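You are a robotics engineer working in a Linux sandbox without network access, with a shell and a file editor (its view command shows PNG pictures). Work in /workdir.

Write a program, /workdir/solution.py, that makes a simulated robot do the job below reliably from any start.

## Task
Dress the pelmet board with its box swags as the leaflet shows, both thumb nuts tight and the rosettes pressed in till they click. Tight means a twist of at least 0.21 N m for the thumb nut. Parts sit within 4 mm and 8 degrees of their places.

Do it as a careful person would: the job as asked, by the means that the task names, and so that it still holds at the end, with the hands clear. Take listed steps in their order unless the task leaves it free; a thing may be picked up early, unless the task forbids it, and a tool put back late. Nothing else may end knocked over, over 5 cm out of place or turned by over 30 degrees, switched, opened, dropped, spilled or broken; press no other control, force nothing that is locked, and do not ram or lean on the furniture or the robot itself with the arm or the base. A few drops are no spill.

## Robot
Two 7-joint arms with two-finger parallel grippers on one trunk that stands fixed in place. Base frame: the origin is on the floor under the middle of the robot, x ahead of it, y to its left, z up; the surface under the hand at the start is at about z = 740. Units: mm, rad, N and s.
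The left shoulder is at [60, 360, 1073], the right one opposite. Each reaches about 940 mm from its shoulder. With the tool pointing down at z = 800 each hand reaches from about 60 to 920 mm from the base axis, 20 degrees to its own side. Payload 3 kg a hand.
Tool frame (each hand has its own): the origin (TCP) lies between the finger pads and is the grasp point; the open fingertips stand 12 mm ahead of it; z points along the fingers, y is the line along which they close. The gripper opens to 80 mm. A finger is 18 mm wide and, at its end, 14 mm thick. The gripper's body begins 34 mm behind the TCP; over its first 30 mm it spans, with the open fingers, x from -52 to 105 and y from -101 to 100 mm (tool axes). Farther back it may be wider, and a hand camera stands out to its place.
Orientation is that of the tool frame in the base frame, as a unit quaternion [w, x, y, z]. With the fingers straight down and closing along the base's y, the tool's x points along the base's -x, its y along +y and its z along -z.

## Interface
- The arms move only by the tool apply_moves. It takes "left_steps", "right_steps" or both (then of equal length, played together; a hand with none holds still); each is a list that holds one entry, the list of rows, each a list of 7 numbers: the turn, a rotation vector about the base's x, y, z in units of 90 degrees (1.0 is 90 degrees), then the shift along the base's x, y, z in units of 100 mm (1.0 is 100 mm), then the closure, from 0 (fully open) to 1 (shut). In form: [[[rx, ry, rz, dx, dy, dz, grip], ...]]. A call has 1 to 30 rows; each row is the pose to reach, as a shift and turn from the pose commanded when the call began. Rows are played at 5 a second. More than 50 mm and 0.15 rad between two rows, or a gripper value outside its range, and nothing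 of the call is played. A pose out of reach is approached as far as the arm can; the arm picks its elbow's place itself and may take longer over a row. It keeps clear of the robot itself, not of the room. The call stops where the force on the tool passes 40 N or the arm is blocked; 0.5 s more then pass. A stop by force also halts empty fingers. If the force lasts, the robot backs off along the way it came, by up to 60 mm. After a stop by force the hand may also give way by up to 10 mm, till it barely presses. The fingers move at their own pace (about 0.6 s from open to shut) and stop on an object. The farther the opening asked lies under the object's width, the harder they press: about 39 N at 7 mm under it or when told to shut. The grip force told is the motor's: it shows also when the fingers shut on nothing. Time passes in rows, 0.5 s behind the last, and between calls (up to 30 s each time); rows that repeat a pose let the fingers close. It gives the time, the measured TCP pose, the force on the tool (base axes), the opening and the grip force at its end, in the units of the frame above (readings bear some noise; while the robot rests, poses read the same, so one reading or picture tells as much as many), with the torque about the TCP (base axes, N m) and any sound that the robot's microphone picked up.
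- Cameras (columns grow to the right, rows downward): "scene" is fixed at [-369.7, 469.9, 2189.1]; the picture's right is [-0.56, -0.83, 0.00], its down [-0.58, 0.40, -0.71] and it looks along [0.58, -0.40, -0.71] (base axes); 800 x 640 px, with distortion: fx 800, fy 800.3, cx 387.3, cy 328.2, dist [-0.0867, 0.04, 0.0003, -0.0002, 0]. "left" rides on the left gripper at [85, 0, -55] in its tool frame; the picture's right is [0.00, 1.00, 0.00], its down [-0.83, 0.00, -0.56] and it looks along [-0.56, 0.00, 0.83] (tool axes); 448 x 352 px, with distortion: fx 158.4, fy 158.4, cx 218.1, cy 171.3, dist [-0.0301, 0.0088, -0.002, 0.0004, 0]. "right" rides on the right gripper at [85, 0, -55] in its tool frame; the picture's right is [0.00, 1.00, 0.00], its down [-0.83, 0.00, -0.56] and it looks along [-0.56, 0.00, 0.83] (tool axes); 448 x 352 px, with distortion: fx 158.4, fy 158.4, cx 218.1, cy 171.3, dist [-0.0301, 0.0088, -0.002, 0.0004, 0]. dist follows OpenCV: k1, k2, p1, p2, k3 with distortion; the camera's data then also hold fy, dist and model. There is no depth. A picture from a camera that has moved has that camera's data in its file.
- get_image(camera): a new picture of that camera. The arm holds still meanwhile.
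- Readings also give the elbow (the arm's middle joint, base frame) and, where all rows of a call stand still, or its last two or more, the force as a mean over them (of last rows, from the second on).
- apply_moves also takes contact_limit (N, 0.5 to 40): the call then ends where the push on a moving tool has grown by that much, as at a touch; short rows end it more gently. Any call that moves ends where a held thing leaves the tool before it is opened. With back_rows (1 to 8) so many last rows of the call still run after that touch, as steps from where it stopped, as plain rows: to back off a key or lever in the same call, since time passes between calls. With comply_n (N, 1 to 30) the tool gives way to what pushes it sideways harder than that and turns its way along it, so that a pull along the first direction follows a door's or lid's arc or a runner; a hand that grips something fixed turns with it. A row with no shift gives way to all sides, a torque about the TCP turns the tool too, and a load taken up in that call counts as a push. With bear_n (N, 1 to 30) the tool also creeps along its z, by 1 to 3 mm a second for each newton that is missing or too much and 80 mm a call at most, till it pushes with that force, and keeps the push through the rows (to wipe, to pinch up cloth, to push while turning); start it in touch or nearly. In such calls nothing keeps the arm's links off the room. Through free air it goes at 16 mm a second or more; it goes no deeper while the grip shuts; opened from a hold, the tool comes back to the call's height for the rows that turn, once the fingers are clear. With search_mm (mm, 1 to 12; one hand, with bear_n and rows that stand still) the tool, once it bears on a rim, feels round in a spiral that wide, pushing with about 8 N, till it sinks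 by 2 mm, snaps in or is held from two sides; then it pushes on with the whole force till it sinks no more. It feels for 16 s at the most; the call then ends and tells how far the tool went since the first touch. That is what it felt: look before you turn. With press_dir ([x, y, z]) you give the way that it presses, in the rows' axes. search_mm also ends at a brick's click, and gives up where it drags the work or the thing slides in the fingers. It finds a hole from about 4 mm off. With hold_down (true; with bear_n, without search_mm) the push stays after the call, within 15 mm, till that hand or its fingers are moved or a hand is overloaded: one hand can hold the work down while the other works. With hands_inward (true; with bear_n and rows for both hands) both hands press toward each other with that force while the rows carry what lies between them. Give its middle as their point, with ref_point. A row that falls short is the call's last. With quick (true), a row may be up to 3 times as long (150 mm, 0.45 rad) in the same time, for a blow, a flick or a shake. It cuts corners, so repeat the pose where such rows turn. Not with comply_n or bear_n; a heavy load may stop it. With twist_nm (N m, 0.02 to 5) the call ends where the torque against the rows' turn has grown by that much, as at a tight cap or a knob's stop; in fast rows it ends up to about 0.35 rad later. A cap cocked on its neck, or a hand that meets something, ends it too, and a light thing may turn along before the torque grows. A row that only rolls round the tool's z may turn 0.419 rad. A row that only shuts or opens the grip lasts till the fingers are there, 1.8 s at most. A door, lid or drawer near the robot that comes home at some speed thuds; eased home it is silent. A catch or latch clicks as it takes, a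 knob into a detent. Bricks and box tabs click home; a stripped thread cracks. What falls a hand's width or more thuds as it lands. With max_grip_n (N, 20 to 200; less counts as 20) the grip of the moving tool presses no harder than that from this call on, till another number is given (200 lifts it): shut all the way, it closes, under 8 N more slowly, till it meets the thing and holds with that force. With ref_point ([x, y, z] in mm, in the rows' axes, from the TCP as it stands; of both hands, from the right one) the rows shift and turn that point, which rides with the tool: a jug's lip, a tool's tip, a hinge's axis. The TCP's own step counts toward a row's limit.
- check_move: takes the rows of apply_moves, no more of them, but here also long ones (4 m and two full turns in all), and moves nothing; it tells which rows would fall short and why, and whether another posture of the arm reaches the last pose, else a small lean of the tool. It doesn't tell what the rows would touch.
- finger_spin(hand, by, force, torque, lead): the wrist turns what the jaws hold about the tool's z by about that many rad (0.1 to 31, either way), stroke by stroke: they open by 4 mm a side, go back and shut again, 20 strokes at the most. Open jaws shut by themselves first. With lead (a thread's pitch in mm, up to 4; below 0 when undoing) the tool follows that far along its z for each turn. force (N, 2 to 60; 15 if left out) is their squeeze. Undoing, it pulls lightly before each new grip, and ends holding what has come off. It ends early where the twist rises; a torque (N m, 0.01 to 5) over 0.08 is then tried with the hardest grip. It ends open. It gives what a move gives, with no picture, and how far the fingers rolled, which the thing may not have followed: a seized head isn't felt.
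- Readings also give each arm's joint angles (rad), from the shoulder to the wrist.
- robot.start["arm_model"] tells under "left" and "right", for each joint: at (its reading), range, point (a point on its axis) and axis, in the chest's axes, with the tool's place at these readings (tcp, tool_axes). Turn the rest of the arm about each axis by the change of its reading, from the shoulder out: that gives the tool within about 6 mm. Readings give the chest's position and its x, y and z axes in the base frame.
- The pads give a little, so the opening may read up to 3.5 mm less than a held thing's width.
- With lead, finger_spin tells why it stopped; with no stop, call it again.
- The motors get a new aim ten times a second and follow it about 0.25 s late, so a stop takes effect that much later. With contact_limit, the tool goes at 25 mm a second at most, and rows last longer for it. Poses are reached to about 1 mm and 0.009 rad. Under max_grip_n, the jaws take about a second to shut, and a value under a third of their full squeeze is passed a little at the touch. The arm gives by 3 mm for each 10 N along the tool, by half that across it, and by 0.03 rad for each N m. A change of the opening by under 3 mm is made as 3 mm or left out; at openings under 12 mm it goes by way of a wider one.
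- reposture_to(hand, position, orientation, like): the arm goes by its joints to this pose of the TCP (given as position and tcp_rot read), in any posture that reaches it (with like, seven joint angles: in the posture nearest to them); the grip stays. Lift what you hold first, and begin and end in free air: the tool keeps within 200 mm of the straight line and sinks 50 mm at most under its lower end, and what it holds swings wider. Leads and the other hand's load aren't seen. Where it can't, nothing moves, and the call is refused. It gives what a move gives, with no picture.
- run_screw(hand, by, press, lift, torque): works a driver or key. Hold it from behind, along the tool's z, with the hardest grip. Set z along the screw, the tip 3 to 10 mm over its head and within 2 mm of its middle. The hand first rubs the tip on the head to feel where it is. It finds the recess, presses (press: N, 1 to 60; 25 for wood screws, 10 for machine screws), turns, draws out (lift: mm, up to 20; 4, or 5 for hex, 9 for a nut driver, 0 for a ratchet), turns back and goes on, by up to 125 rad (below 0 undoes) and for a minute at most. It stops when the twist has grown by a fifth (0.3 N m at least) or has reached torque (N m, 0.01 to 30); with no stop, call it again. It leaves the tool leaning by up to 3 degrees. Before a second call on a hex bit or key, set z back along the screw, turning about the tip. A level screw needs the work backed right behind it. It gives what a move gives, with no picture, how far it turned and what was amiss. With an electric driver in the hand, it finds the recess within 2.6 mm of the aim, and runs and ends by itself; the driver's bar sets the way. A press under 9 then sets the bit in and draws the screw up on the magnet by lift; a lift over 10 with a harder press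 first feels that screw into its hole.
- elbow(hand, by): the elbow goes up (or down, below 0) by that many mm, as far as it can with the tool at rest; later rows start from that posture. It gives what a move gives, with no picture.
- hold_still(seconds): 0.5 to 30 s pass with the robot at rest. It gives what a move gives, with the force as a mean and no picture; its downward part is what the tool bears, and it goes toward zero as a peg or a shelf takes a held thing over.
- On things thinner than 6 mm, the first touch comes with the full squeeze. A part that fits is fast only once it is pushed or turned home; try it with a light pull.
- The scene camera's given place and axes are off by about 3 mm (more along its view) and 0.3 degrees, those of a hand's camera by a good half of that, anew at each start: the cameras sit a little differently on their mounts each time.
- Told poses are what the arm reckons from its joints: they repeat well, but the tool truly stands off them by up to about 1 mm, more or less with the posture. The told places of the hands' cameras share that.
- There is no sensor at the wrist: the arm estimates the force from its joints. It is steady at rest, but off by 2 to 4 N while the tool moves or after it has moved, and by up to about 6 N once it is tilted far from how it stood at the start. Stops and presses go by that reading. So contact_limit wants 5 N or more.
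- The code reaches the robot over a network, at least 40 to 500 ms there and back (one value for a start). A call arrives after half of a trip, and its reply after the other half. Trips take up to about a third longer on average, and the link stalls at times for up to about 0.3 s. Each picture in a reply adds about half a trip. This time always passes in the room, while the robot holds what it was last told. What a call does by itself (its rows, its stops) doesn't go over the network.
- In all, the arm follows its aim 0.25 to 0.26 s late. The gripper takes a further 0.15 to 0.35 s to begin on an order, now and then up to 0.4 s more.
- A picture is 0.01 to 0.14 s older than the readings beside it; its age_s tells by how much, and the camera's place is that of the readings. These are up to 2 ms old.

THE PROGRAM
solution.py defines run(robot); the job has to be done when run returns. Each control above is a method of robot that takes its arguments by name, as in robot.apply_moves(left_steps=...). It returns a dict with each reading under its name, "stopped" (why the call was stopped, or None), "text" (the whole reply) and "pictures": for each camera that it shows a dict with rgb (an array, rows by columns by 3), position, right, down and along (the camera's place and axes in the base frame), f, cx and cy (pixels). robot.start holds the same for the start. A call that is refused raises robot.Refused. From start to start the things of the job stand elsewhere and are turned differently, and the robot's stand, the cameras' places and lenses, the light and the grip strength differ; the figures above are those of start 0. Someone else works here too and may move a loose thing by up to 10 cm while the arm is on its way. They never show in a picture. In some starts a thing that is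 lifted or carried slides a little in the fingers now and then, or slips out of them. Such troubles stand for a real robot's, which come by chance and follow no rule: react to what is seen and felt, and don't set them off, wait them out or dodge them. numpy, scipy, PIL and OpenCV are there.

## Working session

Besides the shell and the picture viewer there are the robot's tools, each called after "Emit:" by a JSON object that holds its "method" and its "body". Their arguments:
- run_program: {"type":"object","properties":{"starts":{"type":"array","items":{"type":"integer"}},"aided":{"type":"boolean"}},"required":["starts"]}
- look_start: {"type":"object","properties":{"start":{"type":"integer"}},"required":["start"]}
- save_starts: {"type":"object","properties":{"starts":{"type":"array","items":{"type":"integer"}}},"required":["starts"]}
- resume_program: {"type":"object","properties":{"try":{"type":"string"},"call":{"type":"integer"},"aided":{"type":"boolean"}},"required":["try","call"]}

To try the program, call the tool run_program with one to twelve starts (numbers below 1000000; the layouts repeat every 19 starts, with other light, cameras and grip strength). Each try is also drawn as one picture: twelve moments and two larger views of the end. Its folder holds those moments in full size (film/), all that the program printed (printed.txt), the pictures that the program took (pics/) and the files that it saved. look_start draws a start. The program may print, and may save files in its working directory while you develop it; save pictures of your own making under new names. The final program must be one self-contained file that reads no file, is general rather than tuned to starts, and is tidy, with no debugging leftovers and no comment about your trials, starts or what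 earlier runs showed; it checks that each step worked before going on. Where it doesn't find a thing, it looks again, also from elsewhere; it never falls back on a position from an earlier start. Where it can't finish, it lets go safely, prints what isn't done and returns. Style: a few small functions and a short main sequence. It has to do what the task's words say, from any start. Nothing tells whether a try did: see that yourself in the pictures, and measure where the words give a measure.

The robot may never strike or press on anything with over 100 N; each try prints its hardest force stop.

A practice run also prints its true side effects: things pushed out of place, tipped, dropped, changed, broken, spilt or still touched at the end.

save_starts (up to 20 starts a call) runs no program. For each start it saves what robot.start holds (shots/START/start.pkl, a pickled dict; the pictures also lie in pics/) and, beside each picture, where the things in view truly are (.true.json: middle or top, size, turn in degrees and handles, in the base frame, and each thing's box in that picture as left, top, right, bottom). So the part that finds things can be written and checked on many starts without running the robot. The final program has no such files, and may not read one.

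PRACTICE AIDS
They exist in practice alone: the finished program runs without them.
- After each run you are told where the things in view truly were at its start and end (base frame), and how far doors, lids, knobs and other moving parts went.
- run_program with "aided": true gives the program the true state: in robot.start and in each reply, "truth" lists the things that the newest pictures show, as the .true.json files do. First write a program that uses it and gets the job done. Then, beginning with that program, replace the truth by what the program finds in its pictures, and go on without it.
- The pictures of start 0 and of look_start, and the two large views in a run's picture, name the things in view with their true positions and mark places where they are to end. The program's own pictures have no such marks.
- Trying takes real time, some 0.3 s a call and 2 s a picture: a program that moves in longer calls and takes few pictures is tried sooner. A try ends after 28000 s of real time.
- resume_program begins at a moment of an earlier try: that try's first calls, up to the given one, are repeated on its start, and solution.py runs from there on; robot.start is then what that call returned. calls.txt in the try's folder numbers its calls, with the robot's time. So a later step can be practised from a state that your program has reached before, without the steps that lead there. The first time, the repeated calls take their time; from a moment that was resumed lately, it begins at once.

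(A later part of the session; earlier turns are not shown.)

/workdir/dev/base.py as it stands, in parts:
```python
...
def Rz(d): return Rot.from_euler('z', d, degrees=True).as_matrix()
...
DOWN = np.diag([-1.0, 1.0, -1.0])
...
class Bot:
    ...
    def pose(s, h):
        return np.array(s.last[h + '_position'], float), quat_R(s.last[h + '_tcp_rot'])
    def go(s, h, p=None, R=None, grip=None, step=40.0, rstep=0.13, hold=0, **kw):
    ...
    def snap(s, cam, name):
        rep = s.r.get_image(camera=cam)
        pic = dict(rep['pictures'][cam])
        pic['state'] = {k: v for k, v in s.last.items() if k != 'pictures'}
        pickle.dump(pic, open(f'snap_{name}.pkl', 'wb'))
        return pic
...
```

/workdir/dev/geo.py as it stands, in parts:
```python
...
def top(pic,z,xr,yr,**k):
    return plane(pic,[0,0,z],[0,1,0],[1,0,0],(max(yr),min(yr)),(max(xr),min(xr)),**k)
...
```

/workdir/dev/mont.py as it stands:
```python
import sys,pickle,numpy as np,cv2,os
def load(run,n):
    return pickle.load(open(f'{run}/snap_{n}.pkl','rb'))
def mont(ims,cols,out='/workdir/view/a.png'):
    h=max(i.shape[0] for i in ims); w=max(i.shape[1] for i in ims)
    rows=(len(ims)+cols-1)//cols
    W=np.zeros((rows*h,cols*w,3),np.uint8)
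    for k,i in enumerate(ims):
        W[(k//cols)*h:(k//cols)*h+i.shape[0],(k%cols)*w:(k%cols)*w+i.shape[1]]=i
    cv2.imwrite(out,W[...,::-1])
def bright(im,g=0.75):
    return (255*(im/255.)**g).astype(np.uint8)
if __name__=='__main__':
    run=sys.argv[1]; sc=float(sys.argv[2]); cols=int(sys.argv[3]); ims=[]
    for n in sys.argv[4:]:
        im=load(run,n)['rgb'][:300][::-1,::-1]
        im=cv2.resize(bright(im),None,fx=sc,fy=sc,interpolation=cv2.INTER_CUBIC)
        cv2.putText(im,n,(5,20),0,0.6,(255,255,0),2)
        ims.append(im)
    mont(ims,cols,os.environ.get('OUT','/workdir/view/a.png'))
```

```bash
cd /workdir/dev; cat > m1.py <<'EOF'
from geo import *
R='../runs/003_start0'
L=lambda n:load(R,n)
a,b,c=L('board2'),L('board3'),L('board1')
def sweep(a,b,xr,yr,zs):
    out=[]
    for z in zs:
        i=top(a,z,xr,yr,s=2,grid=0).astype(float).mean(2); j=top(b,z,xr,yr,s=2,grid=0).astype(float).mean(2)
        i-=cv2.GaussianBlur(i,(0,0),3); j-=cv2.GaussianBlur(j,(0,0),3)
        out.append((i*j).sum()/np.sqrt((i*i).sum()*(j*j).sum()))
    k=np.argmax(out); return zs[k],out[k]
zs=np.arange(860,970,0.25)
for x in range(760,850,10): print(x,sweep(a,b,(x,x+8),(-250,-150),zs),sweep(a,c,(x,x+8),(-150,-50),zs))
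mont([top(p,906,(740,870),(-400,100),s=3.5) for p in [c,a,b,L('board4')]],1)
EOF
python3 m1.py
```

```text
760 (np.float64(943.75), np.float64(0.782188486270942)) (np.float64(953.0), np.float64(0.8797216723570577))
770 (np.float64(928.75), np.float64(0.8573973451761558)) (np.float64(938.75), np.float64(0.9282743798684436))
780 (np.float64(921.75), np.float64(0.8969198941890684)) (np.float64(958.75), np.float64(0.878379325342302))
790 (np.float64(905.5), np.float64(0.9067994580499515)) (np.float64(905.75), np.float64(0.9014793867397083))
800 (np.float64(937.0), np.float64(0.8888988302944056)) (np.float64(890.0), np.float64(0.9034739036501248))
810 (np.float64(926.0), np.float64(0.9084148455368427)) (np.float64(926.25), np.float64(0.9066484843328083))
820 (np.float64(914.75), np.float64(0.9316026097367459)) (np.float64(915.25), np.float64(0.9254697856084878))
830 (np.float64(903.5), np.float64(0.9401386269369715)) (np.float64(904.5), np.float64(0.9296449898320729))
840 (np.float64(892.5), np.float64(0.940392979165151)) (np.float64(894.0), np.float64(0.9371847553079935))
```

View /workdir/view/a.png

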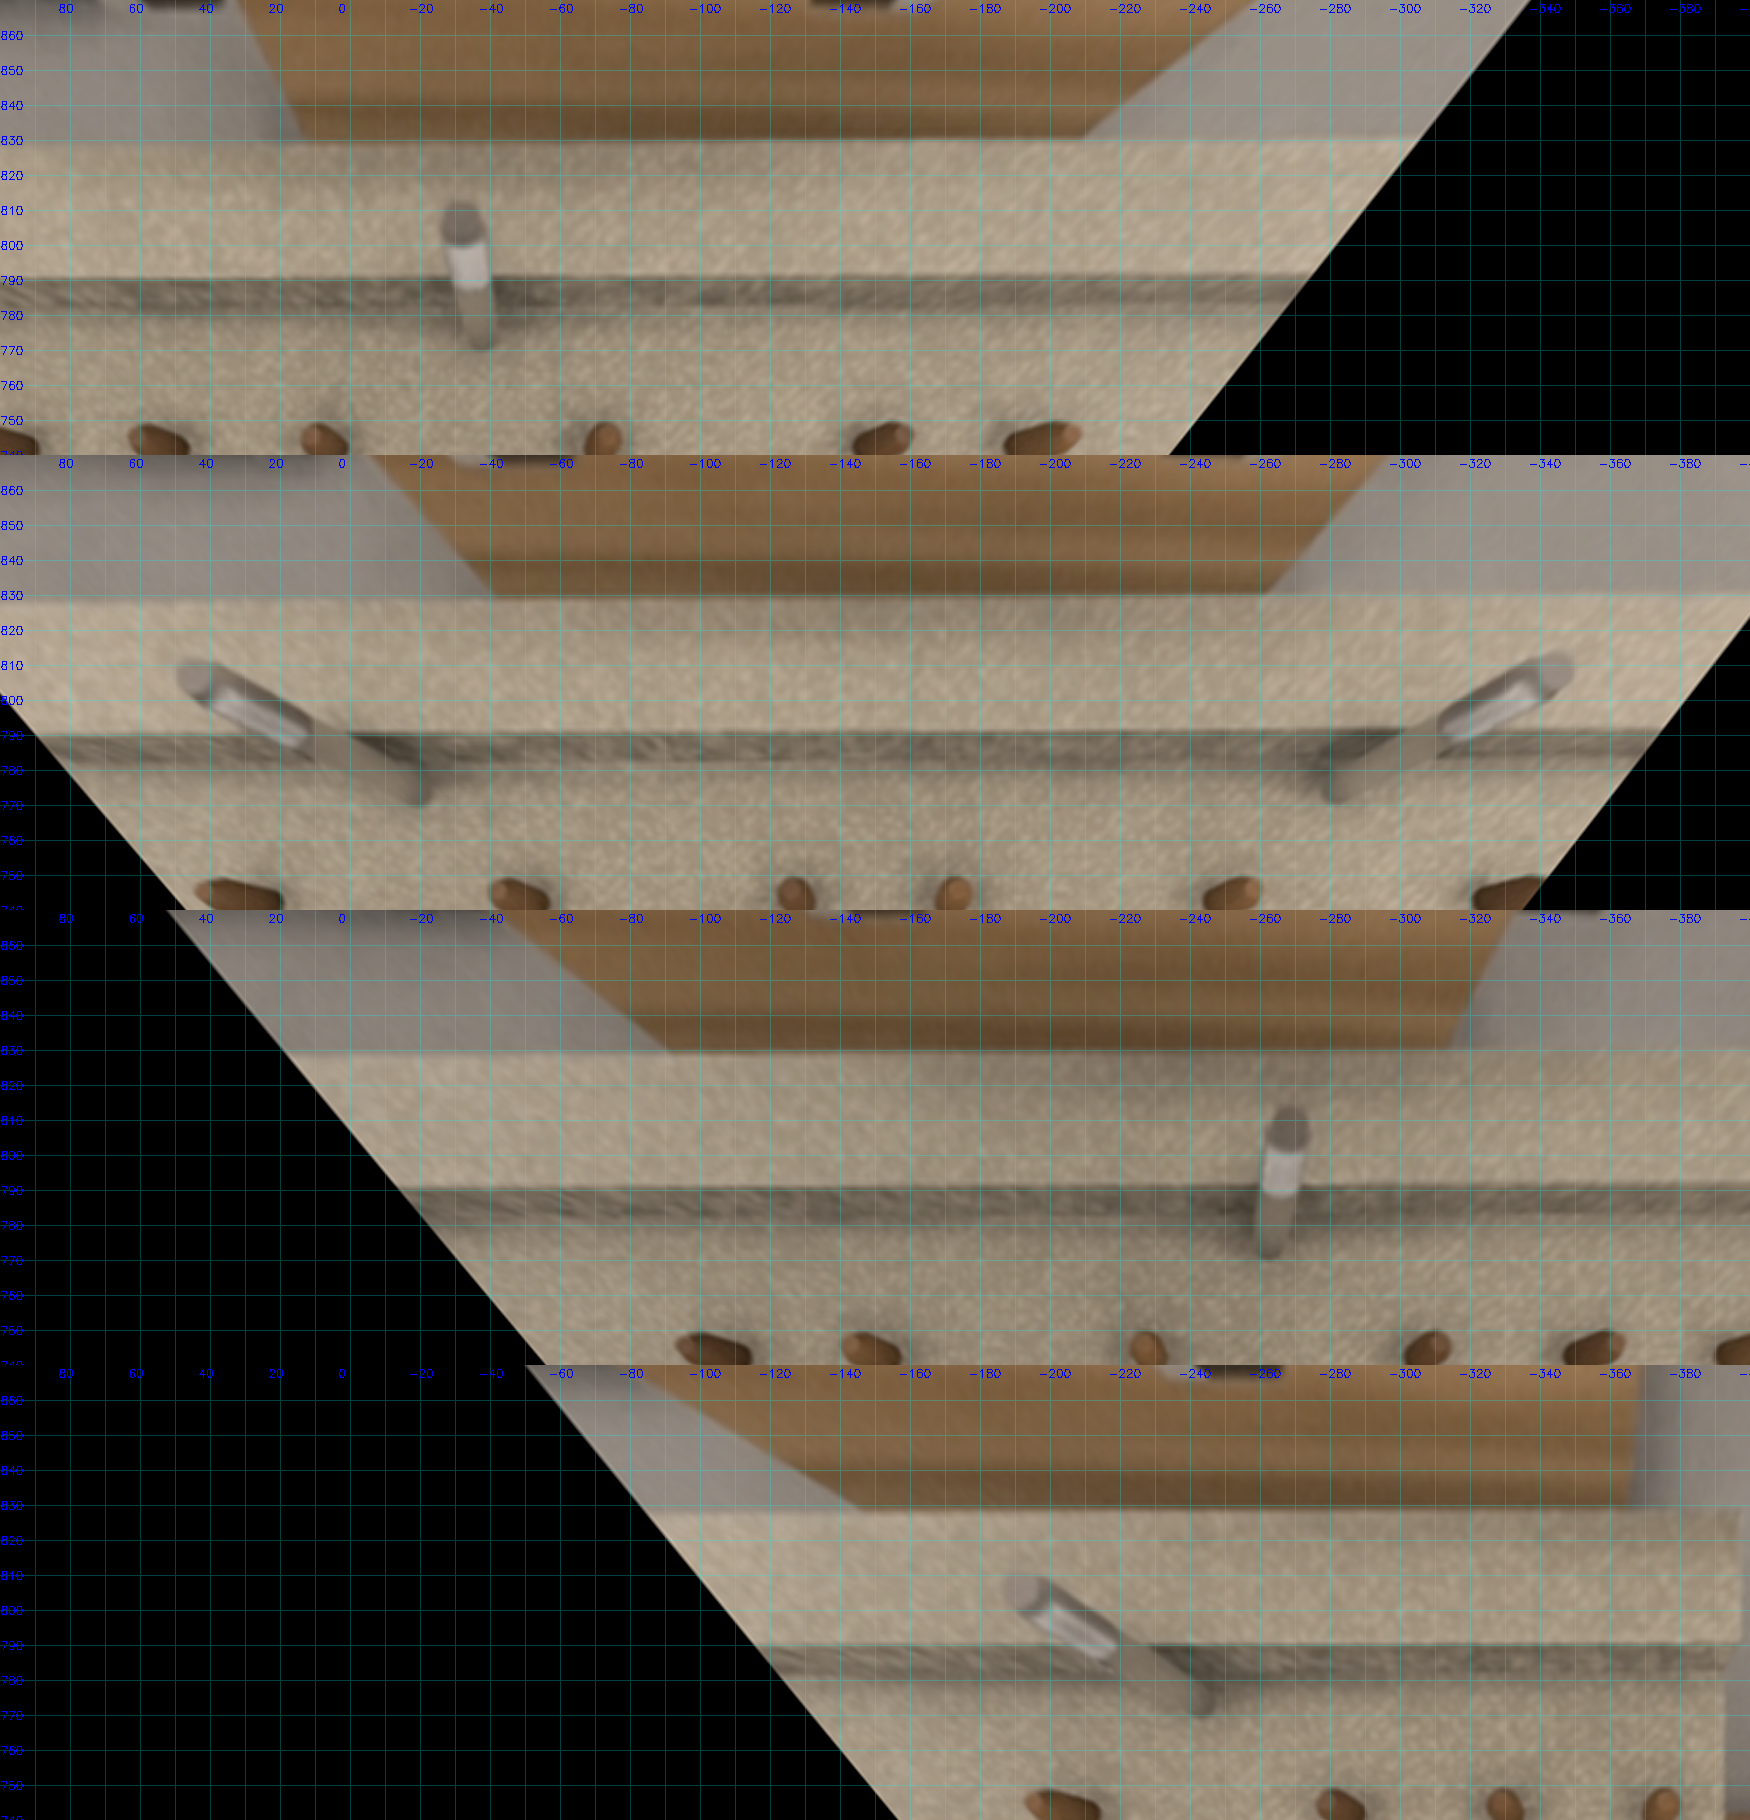

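```bash
cd /workdir/dev; cat > m1.py <<'EOF'
from geo import *
R='../runs/003_start0'
L=lambda n:load(R,n)
a,b,c=L('board2'),L('board3'),L('board1')
def sweep(a,b,xr,yr,zs):
    out=[]
    for z in zs:
        i=top(a,z,xr,yr,s=2,grid=0).astype(float).mean(2); j=top(b,z,xr,yr,s=2,grid=0).astype(float).mean(2)
        i-=cv2.GaussianBlur(i,(0,0),3); j-=cv2.GaussianBlur(j,(0,0),3)
        i-=i.mean(1,keepdims=True); j-=j.mean(1,keepdims=True)
        out.append((i*j).sum()/np.sqrt((i*i).sum()*(j*j).sum()))
    k=np.argmax(out); return float(zs[k]),round(float(out[k]),2)
zs=np.arange(910,950,0.25)
for x in range(715,810,10): print(x,sweep(a,b,(x,x+8),(-230,-170),zs),sweep(a,c,(x,x+8),(-130,-70),zs))
mont([top(p,927,(705,820),(-400,100),s=3.5) for p in [c,a,b,L('board4')]],1)
EOF
python3 m1.py
```

```text
715 (937.0, 0.09) (949.5, 0.1)
725 (927.75, 0.83) (927.25, 0.9)
735 (927.5, 0.35) (927.25, 0.44)
745 (927.75, 0.79) (927.25, 0.89)
755 (927.75, 0.78) (927.0, 0.88)
765 (927.75, 0.34) (927.25, 0.4)
775 (939.5, 0.73) (939.25, 0.84)
785 (939.5, 0.61) (939.0, 0.77)
795 (939.5, 0.52) (939.25, 0.6)
805 (924.25, 0.25) (932.5, 0.39)
```

View /workdir/view/a.png

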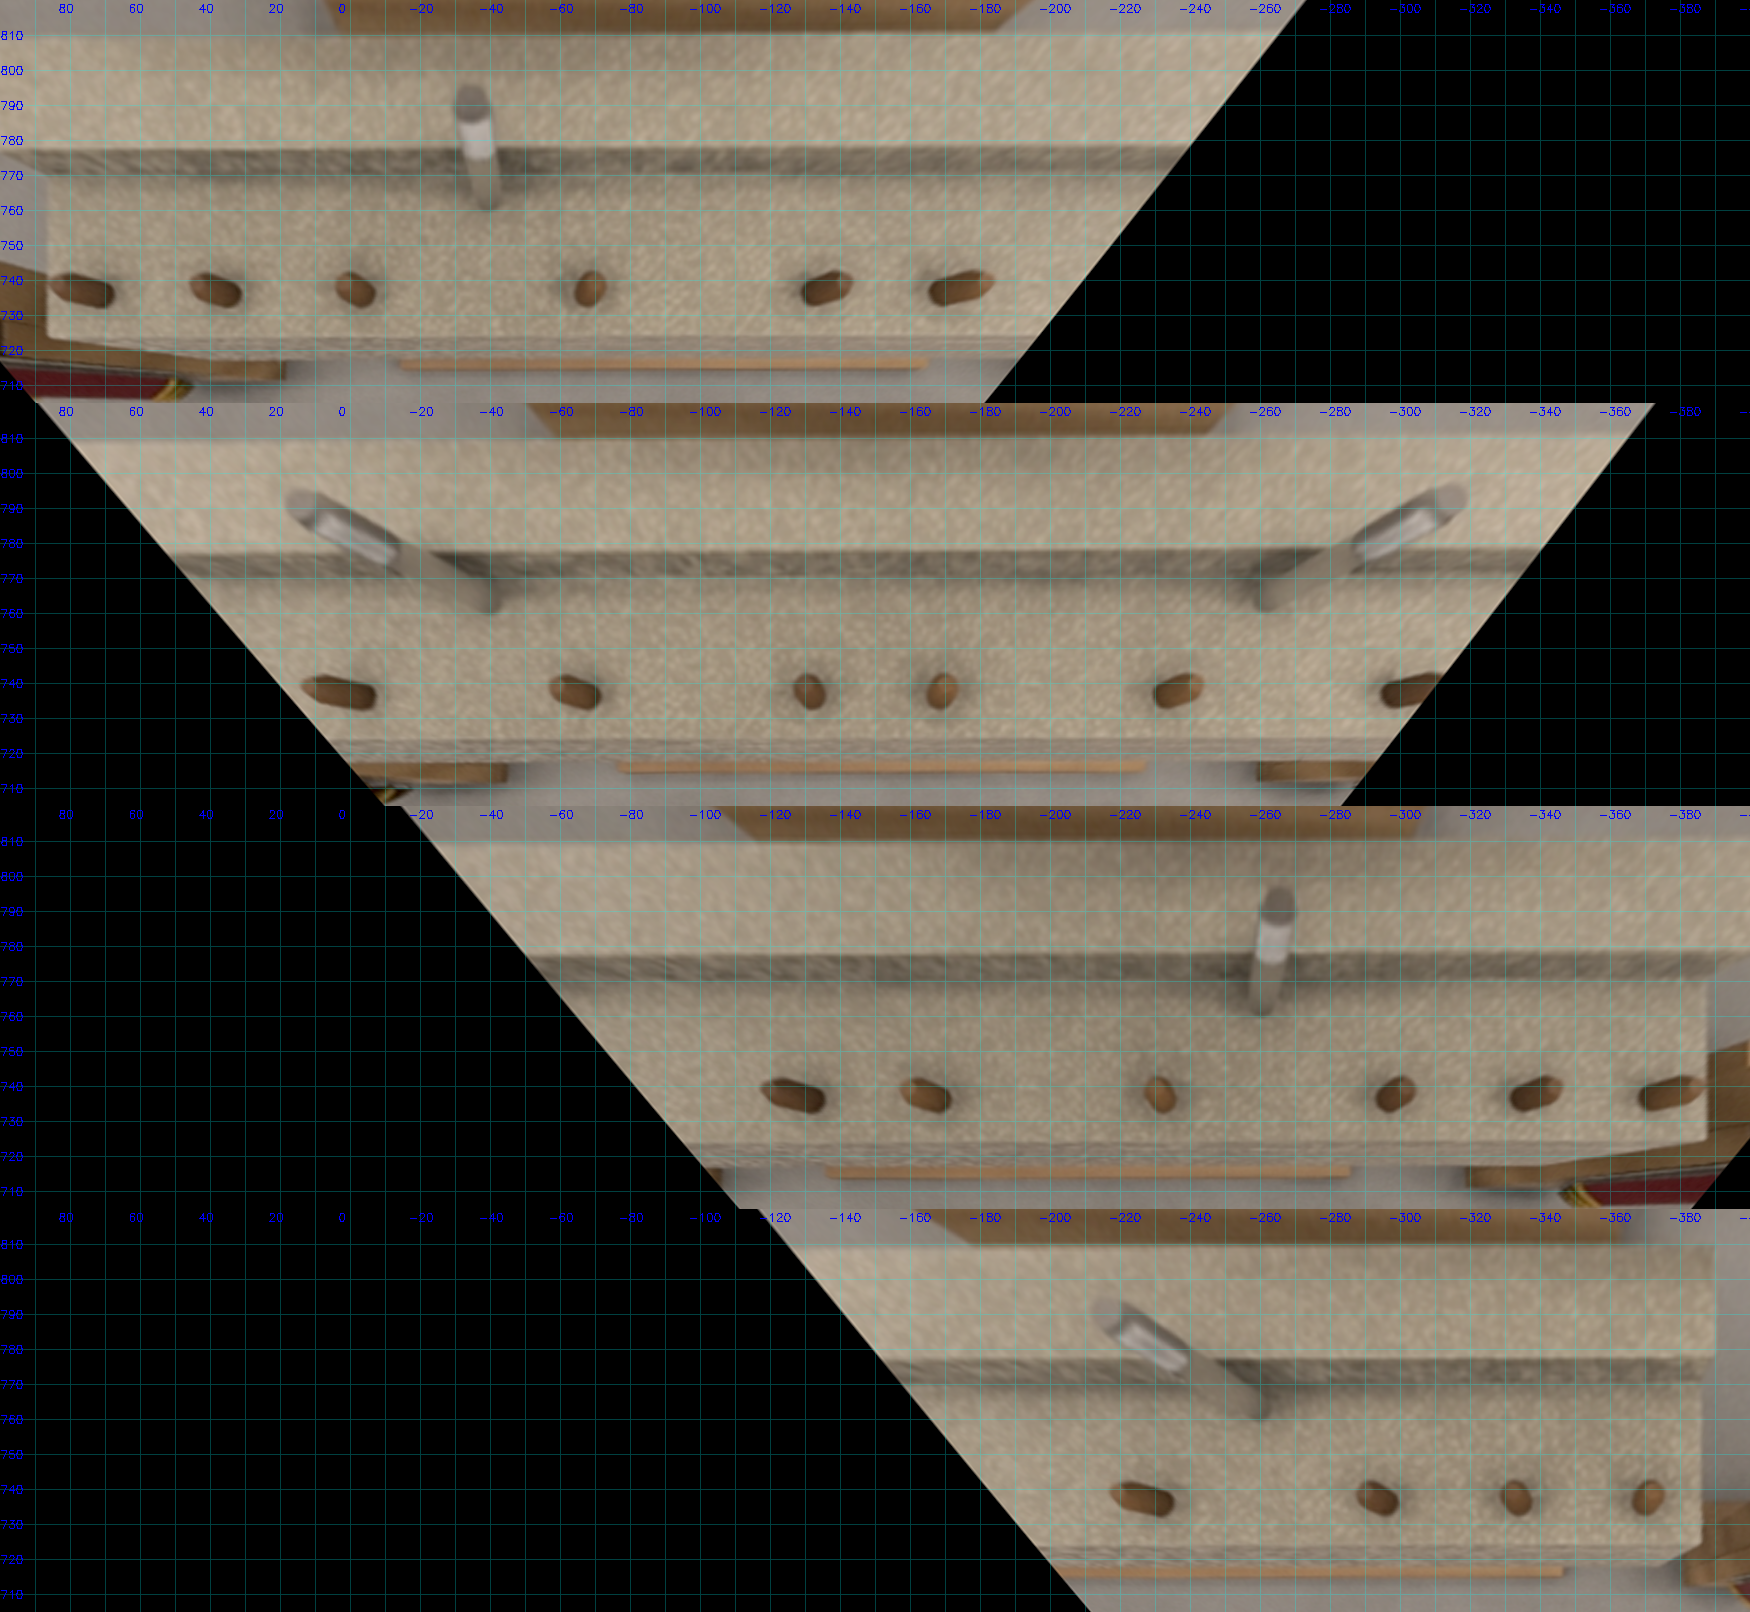

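```bash
cd /workdir/dev; cat > m1.py <<'EOF'
from geo import *
R='../runs/003_start0'
L=lambda n:load(R,n)
mont([top(L('rswag'),882,(555,625),(-660,-410),s=7),top(L('rswag2'),882,(555,625),(-660,-410),s=7),top(L('ltail'),918,(695,770),(80,330),s=7),top(L('rtail'),918,(695,770),(-585,-335),s=7)],1)
mont([top(L('strip1'),762,(600,700),(-440,-140),s=6),top(L('strip2'),762,(600,700),(-200,100),s=6),top(L('ros'),836,(715,810),(-740,-440),s=6)],1,'../view/b.png')
EOF
python3 m1.py
```

```text
(no output)
```

View /workdir/view/a.png

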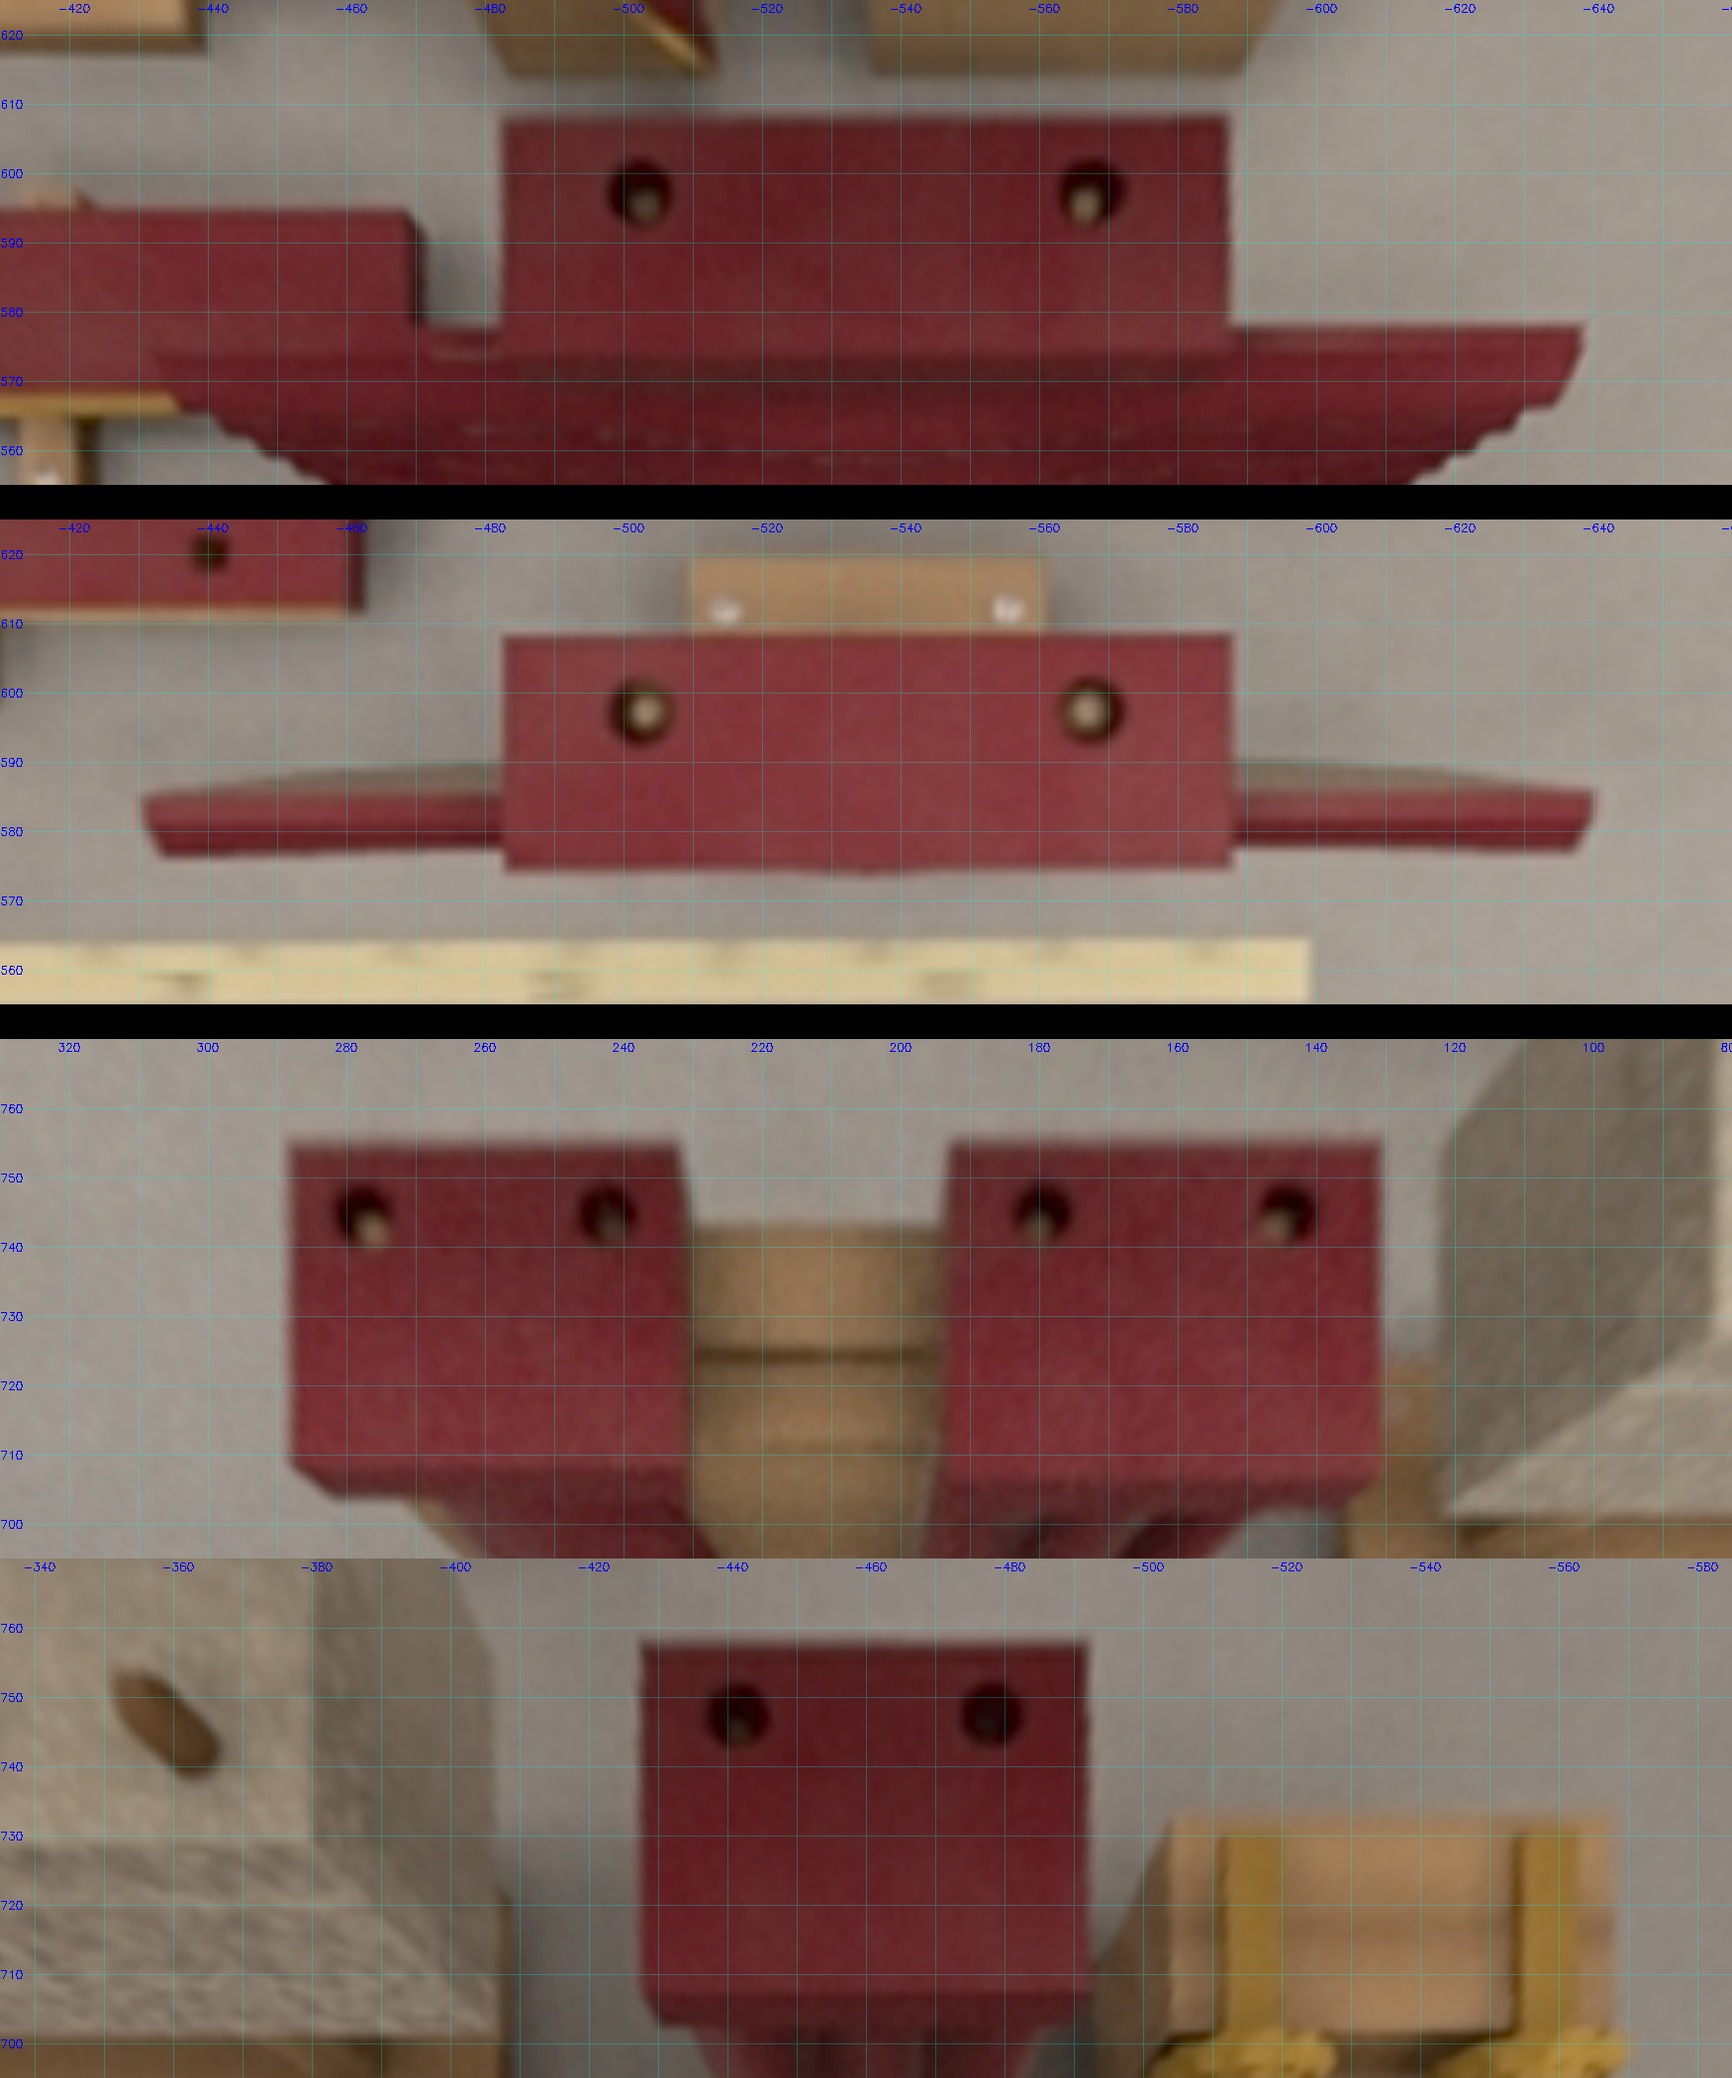

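View /workdir/view/b.png

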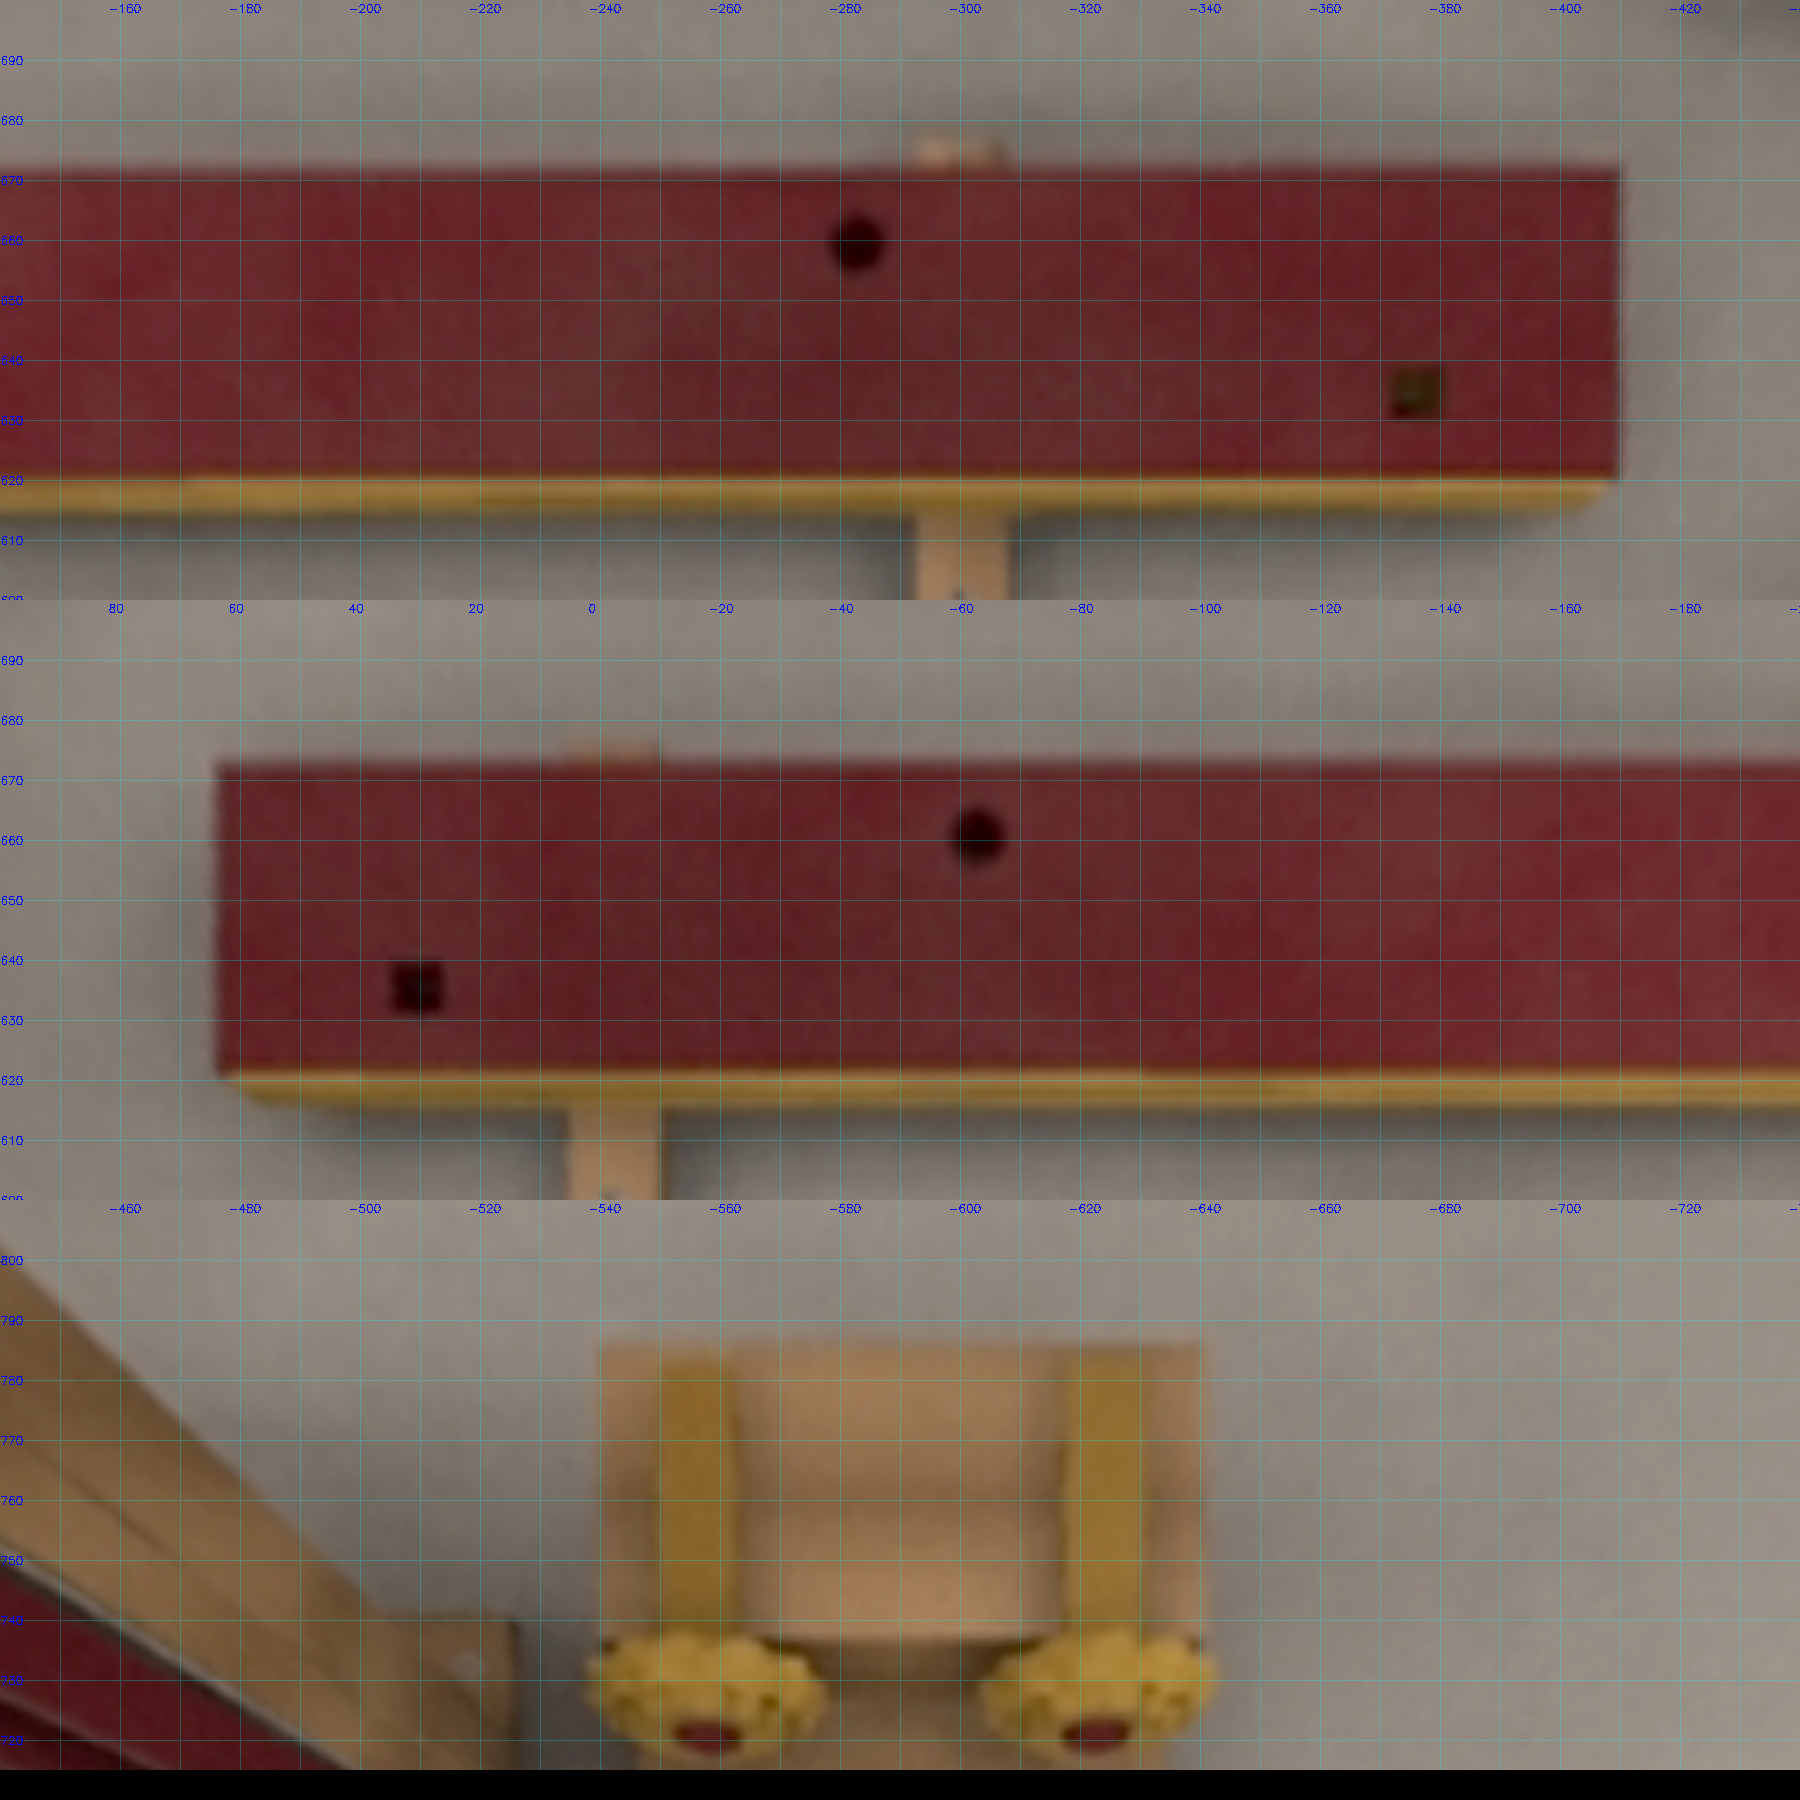

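```bash
cd /workdir
cat >> dev/base.py <<'EOF'
    def fine(s, h, p, R=None, n=3, **kw):
        for i in range(n):
            s.go(h, p, R, **kw)
            p0, R0 = s.pose(h)
            if s.last['stopped'] or (np.linalg.norm(p0 - p) < 0.25 and (R is None or Rot.from_matrix(R @ R0.T).magnitude() < 0.002)): break
        return s.last
    def rel(s, h, d=(0, 0, 0), n=1, grip=None, hold=0, rv=(0, 0, 0), **kw):
        if grip is not None: s.grip[h] = grip
        rows = [list(np.array(rv) * i / n / (np.pi / 2)) + list(np.array(d) * i / n / 100) + [s.grip[h]] for i in range(1, n + 1)]
        rows += [rows[-1]] * hold
        s.last = s.r.apply_moves(**{h + '_steps': [[[float(v) for v in r] for r in rows]]}, **kw)
        return s.last
    def say(s, h, tag):
        l = s.last; p, R = s.pose(h)
        e = Rot.from_matrix(R @ DOWN.T).as_euler('xyz', degrees=True)
        extra = [x for x in l['text'].split('\n') if not x.startswith(('left', 'right', 'chest', 'clock', 'truth'))]
        print(tag, 't', l['clock'], 'p', p, 'e', np.round(e, 2), 'F', l[h + '_force'], 'T', l[h + '_ft_torque'], 'o', l[h + '_opening'], l[h + '_grip_force'], extra)
    def truth(s, name):
        for t in s.last.get('truth', []):
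            if name in t['name']: print('    ', t['name'], t['centre'], t['yaw'], t['tilt'], t['foot_top_z'])
EOF
cat > dev/e2.py <<'EOF'
def run(robot):
    b = Bot(robot); h = 'right'; R = Rz(90) @ DOWN
    b.go(h, [591, -555, 1000], R); b.say(h, 'over')
    for i in range(3):
        b.go(h, [591, -555, 930], R); b.say(h, 'over2')
    b.snap(h, 'a_over')
    b.rel(h, grip=0.35); b.say(h, 'pre')
    b.fine(h, [591, -555, 885], R); b.say(h, 'down'); b.snap(h, 'a_down')
    b.rel(h, grip=1); b.say(h, 'shut'); b.rel(h, hold=3); b.say(h, 'shut'); b.snap(h, 'a_shut')
    for i in range(3):
        b.rel(h, [0, 0, 6], hold=3); b.say(h, 'lift')
    b.snap(h, 'a_lift')
    b.go(h, [585, -555, 1030], R); b.say(h, 'up'); b.snap(h, 'a_up')
    b.go(h, [640, -283, 1030], R); b.say(h, 'across'); b.snap(h, 'a_across')
    b.go(h, [690, -283, 965], R); b.say(h, 'front'); b.snap(h, 'a_front')
    b.fine(h, [729.7, -283, 960], R, contact_limit=8); b.say(h, 'above'); b.snap(h, 'a_above')
    for i in range(8):
        b.rel(h, [0, 0, -2.5], hold=2); b.say(h, 'sink')
    b.snap(h, 'a_sunk')
    b.rel(h, grip=0.48); b.say(h, 'open'); b.snap(h, 'a_open')
    b.rel(h, [0, 0, 50], n=3); b.say(h, 'clear'); b.rel(h, grip=0); b.snap(h, 'a_clear')
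    b.rel(h, [0, 0, 50], n=3); b.snap(h, 'a_clear2')
EOF
cat dev/base.py dev/e2.py > solution.py
```

```text
(no output)
```

Emit:
{"method": "run_program", "body": {"starts": [0], "aided": true}}

```text
start 0: the program ran to its end; ended at 43 s after 43 calls; force stops 0; side effects: none; picture: runs/004_start0/film.png
truly, at the start (base frame, mm): sample swag middle [587.0, 235.0, 815.0], turned -90.0 degrees; sample swag middle [587.0, -535.0, 815.0], turned -90.0 degrees; pleated tail middle [733.0, 160.0, 832.0], turned -90.0 degrees; pleated tail middle [733.0, -460.0, 832.0], turned -90.0 degrees; fabric bell middle [732.0, 260.0, 858.0], turned -90.0 degrees; cover strip middle [647.0, -173.0, 756.0], turned -90.0 degrees; thumb nut middle [576.0, -149.0, 747.0], turned -62.0 degrees; gold rosette middle [760.0, -554.0, 814.0], turned -90.0 degrees; thumb nut middle [548.0, -91.0, 747.0], turned -84.0 degrees; gold rosette middle [760.0, -626.0, 814.0], turned -90.0 degrees
truly, at the end (base frame, mm): sample swag middle [587.0, 235.0, 815.0], turned -90.0 degrees; sample swag middle [727.0, -264.0, 870.0], turned -90.0 degrees; pleated tail middle [733.0, 160.0, 832.0], turned -90.0 degrees; pleated tail middle [733.0, -460.0, 832.0], turned -90.0 degrees; fabric bell middle [732.0, 260.0, 858.0], turned -90.0 degrees; cover strip middle [647.0, -173.0, 756.0], turned -90.0 degrees; thumb nut middle [576.0, -149.0, 747.0], turned -62.0 degrees; gold rosette middle [760.0, -554.0, 814.0], turned -90.0 degrees; thumb nut middle [548.0, -91.0, 747.0], turned -84.0 degrees; gold rosette middle [760.0, -626.0, 814.0], turned -90.0 degrees; pelmet leaflet middle [1069.0, -150.0, 973.0], turned -90.0 degrees
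[]
pre t 7.5 p [ 590.2 -554.5  930. ] e [ 0.49  0.16 89.84] F [1.5, -0.9, 0.8] T [0.16, 0.08, 0.0] o 51.9 0.0 []
down t 10.3 p [ 590.6 -554.8  885.1] e [-8.000e-02  8.000e-02  8.992e+01] F [0.5, -0.8, -0.2] T [0.15, 0.02, -0.05] o 51.9 0.2 []
shut t 11.7 p [ 590.5 -554.4  885.6] e [ 0.41 -0.24 89.84] F [-0.1, 0.0, 0.0] T [0.08, -0.16, -0.02] o 33.5 38.7 []
shut t 13.1 p [ 590.5 -554.4  885.6] e [ 0.24 -0.24 89.92] F [-0.3, -0.2, 0.3] T [0.05, -0.15, -0.03] o 33.5 38.6 []
lift t 14.7 p [ 590.5 -554.8  891. ] e [ 0.24 -0.24 89.92] F [-0.3, -0.9, -1.2] T [0.15, -0.2, -0.06] o 33.5 39.4 []
lift t 16.1 p [ 590.4 -554.8  897.7] e [ 0.24 -0.24 89.92] F [0.2, -2.0, -2.2] T [0.29, -0.06, -0.16] o 33.5 39.4 []
lift t 17.6 p [ 590.5 -554.8  903.2] e [ 0.24 -0.24 89.92] F [-0.5, -2.3, -1.7] T [0.25, -0.11, -0.08] o 33.5 38.5 []
up t 19.2 p [ 585.  -555.4 1030.9] e [ 8.000e-02 -8.000e-02  8.992e+01] F [1.5, -2.1, 0.5] T [0.25, 0.06, 0.08] o 33.5 38.8 []
across t 21.4 p [ 639.9 -282.4 1028.6] e [-8.000e-02  4.100e-01  9.016e+01] F [-0.6, -1.8, -1.7] T [0.26, -0.22, -0.02] o 33.5 38.9 []
front t 22.8 p [ 690.6 -284.3  965.4] e [-8.000e-02 -8.000e-02  9.016e+01] F [0.9, -1.3, 0.6] T [0.18, 0.1, -0.03] o 33.5 38.9 []
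above t 26.8 p [ 729.6 -283.4  960.2] e [-0.16 -0.   89.68] F [1.4, -0.8, -0.1] T [0.05, 0.07, -0.06] o 33.5 39.4 []
sink t 28.2 p [ 729.8 -283.3  957.7] e [-0.16 -0.   89.68] F [0.9, -1.2, 0.7] T [0.13, 0.02, 0.06] o 33.5 39.1 []
sink t 29.4 p [ 729.8 -283.6  955.3] e [-0.16 -0.   89.68] F [0.5, -1.4, 2.4] T [0.17, -0.04, -0.02] o 33.5 39.3 []
sink t 30.6 p [ 729.8 -283.5  953. ] e [-0.16 -0.   89.68] F [0.0, -1.1, 1.8] T [0.25, -0.14, 0.09] o 33.5 39.1 []
sink t 31.9 p [ 729.5 -283.3  950.3] e [-0.16 -0.   89.68] F [1.2, -1.0, 1.4] T [0.17, 0.07, 0.04] o 33.5 39.3 []
sink t 33.1 p [ 729.9 -283.5  948.4] e [-8.000e-02 -8.000e-02  8.984e+01] F [1.9, -1.2, 3.4] T [0.19, -0.13, 0.05] o 33.5 39.1 []
sink t 34.3 p [ 730.1 -283.5  944.5] e [ 0.    0.   89.84] F [1.2, -1.4, 1.7] T [0.21, -0.08, 0.06] o 33.5 38.7 []
sink t 35.5 p [ 730.  -283.4  942.4] e [ 0.    0.   89.84] F [0.8, -1.3, 2.3] T [0.22, -0.06, 0.05] o 33.5 39.3 []
sink t 36.7 p [ 730.  -283.2  941. ] e [-0.16 -0.   89.84] F [3.2, -2.2, 3.6] T [0.26, -0.02, 0.02] o 33.5 39.0 []
open t 38.1 p [ 729.9 -283.2  939.8] e [-0.16 -0.   89.84] F [0.2, -1.4, 3.1] T [0.17, -0.08, 0.04] o 41.7 0.1 []
clear t 39.5 p [ 729.8 -283.   990. ] e [-0.16 -0.   89.84] F [2.9, -1.7, -0.3] T [0.29, 0.18, 0.03] o 41.7 0.0 []
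```

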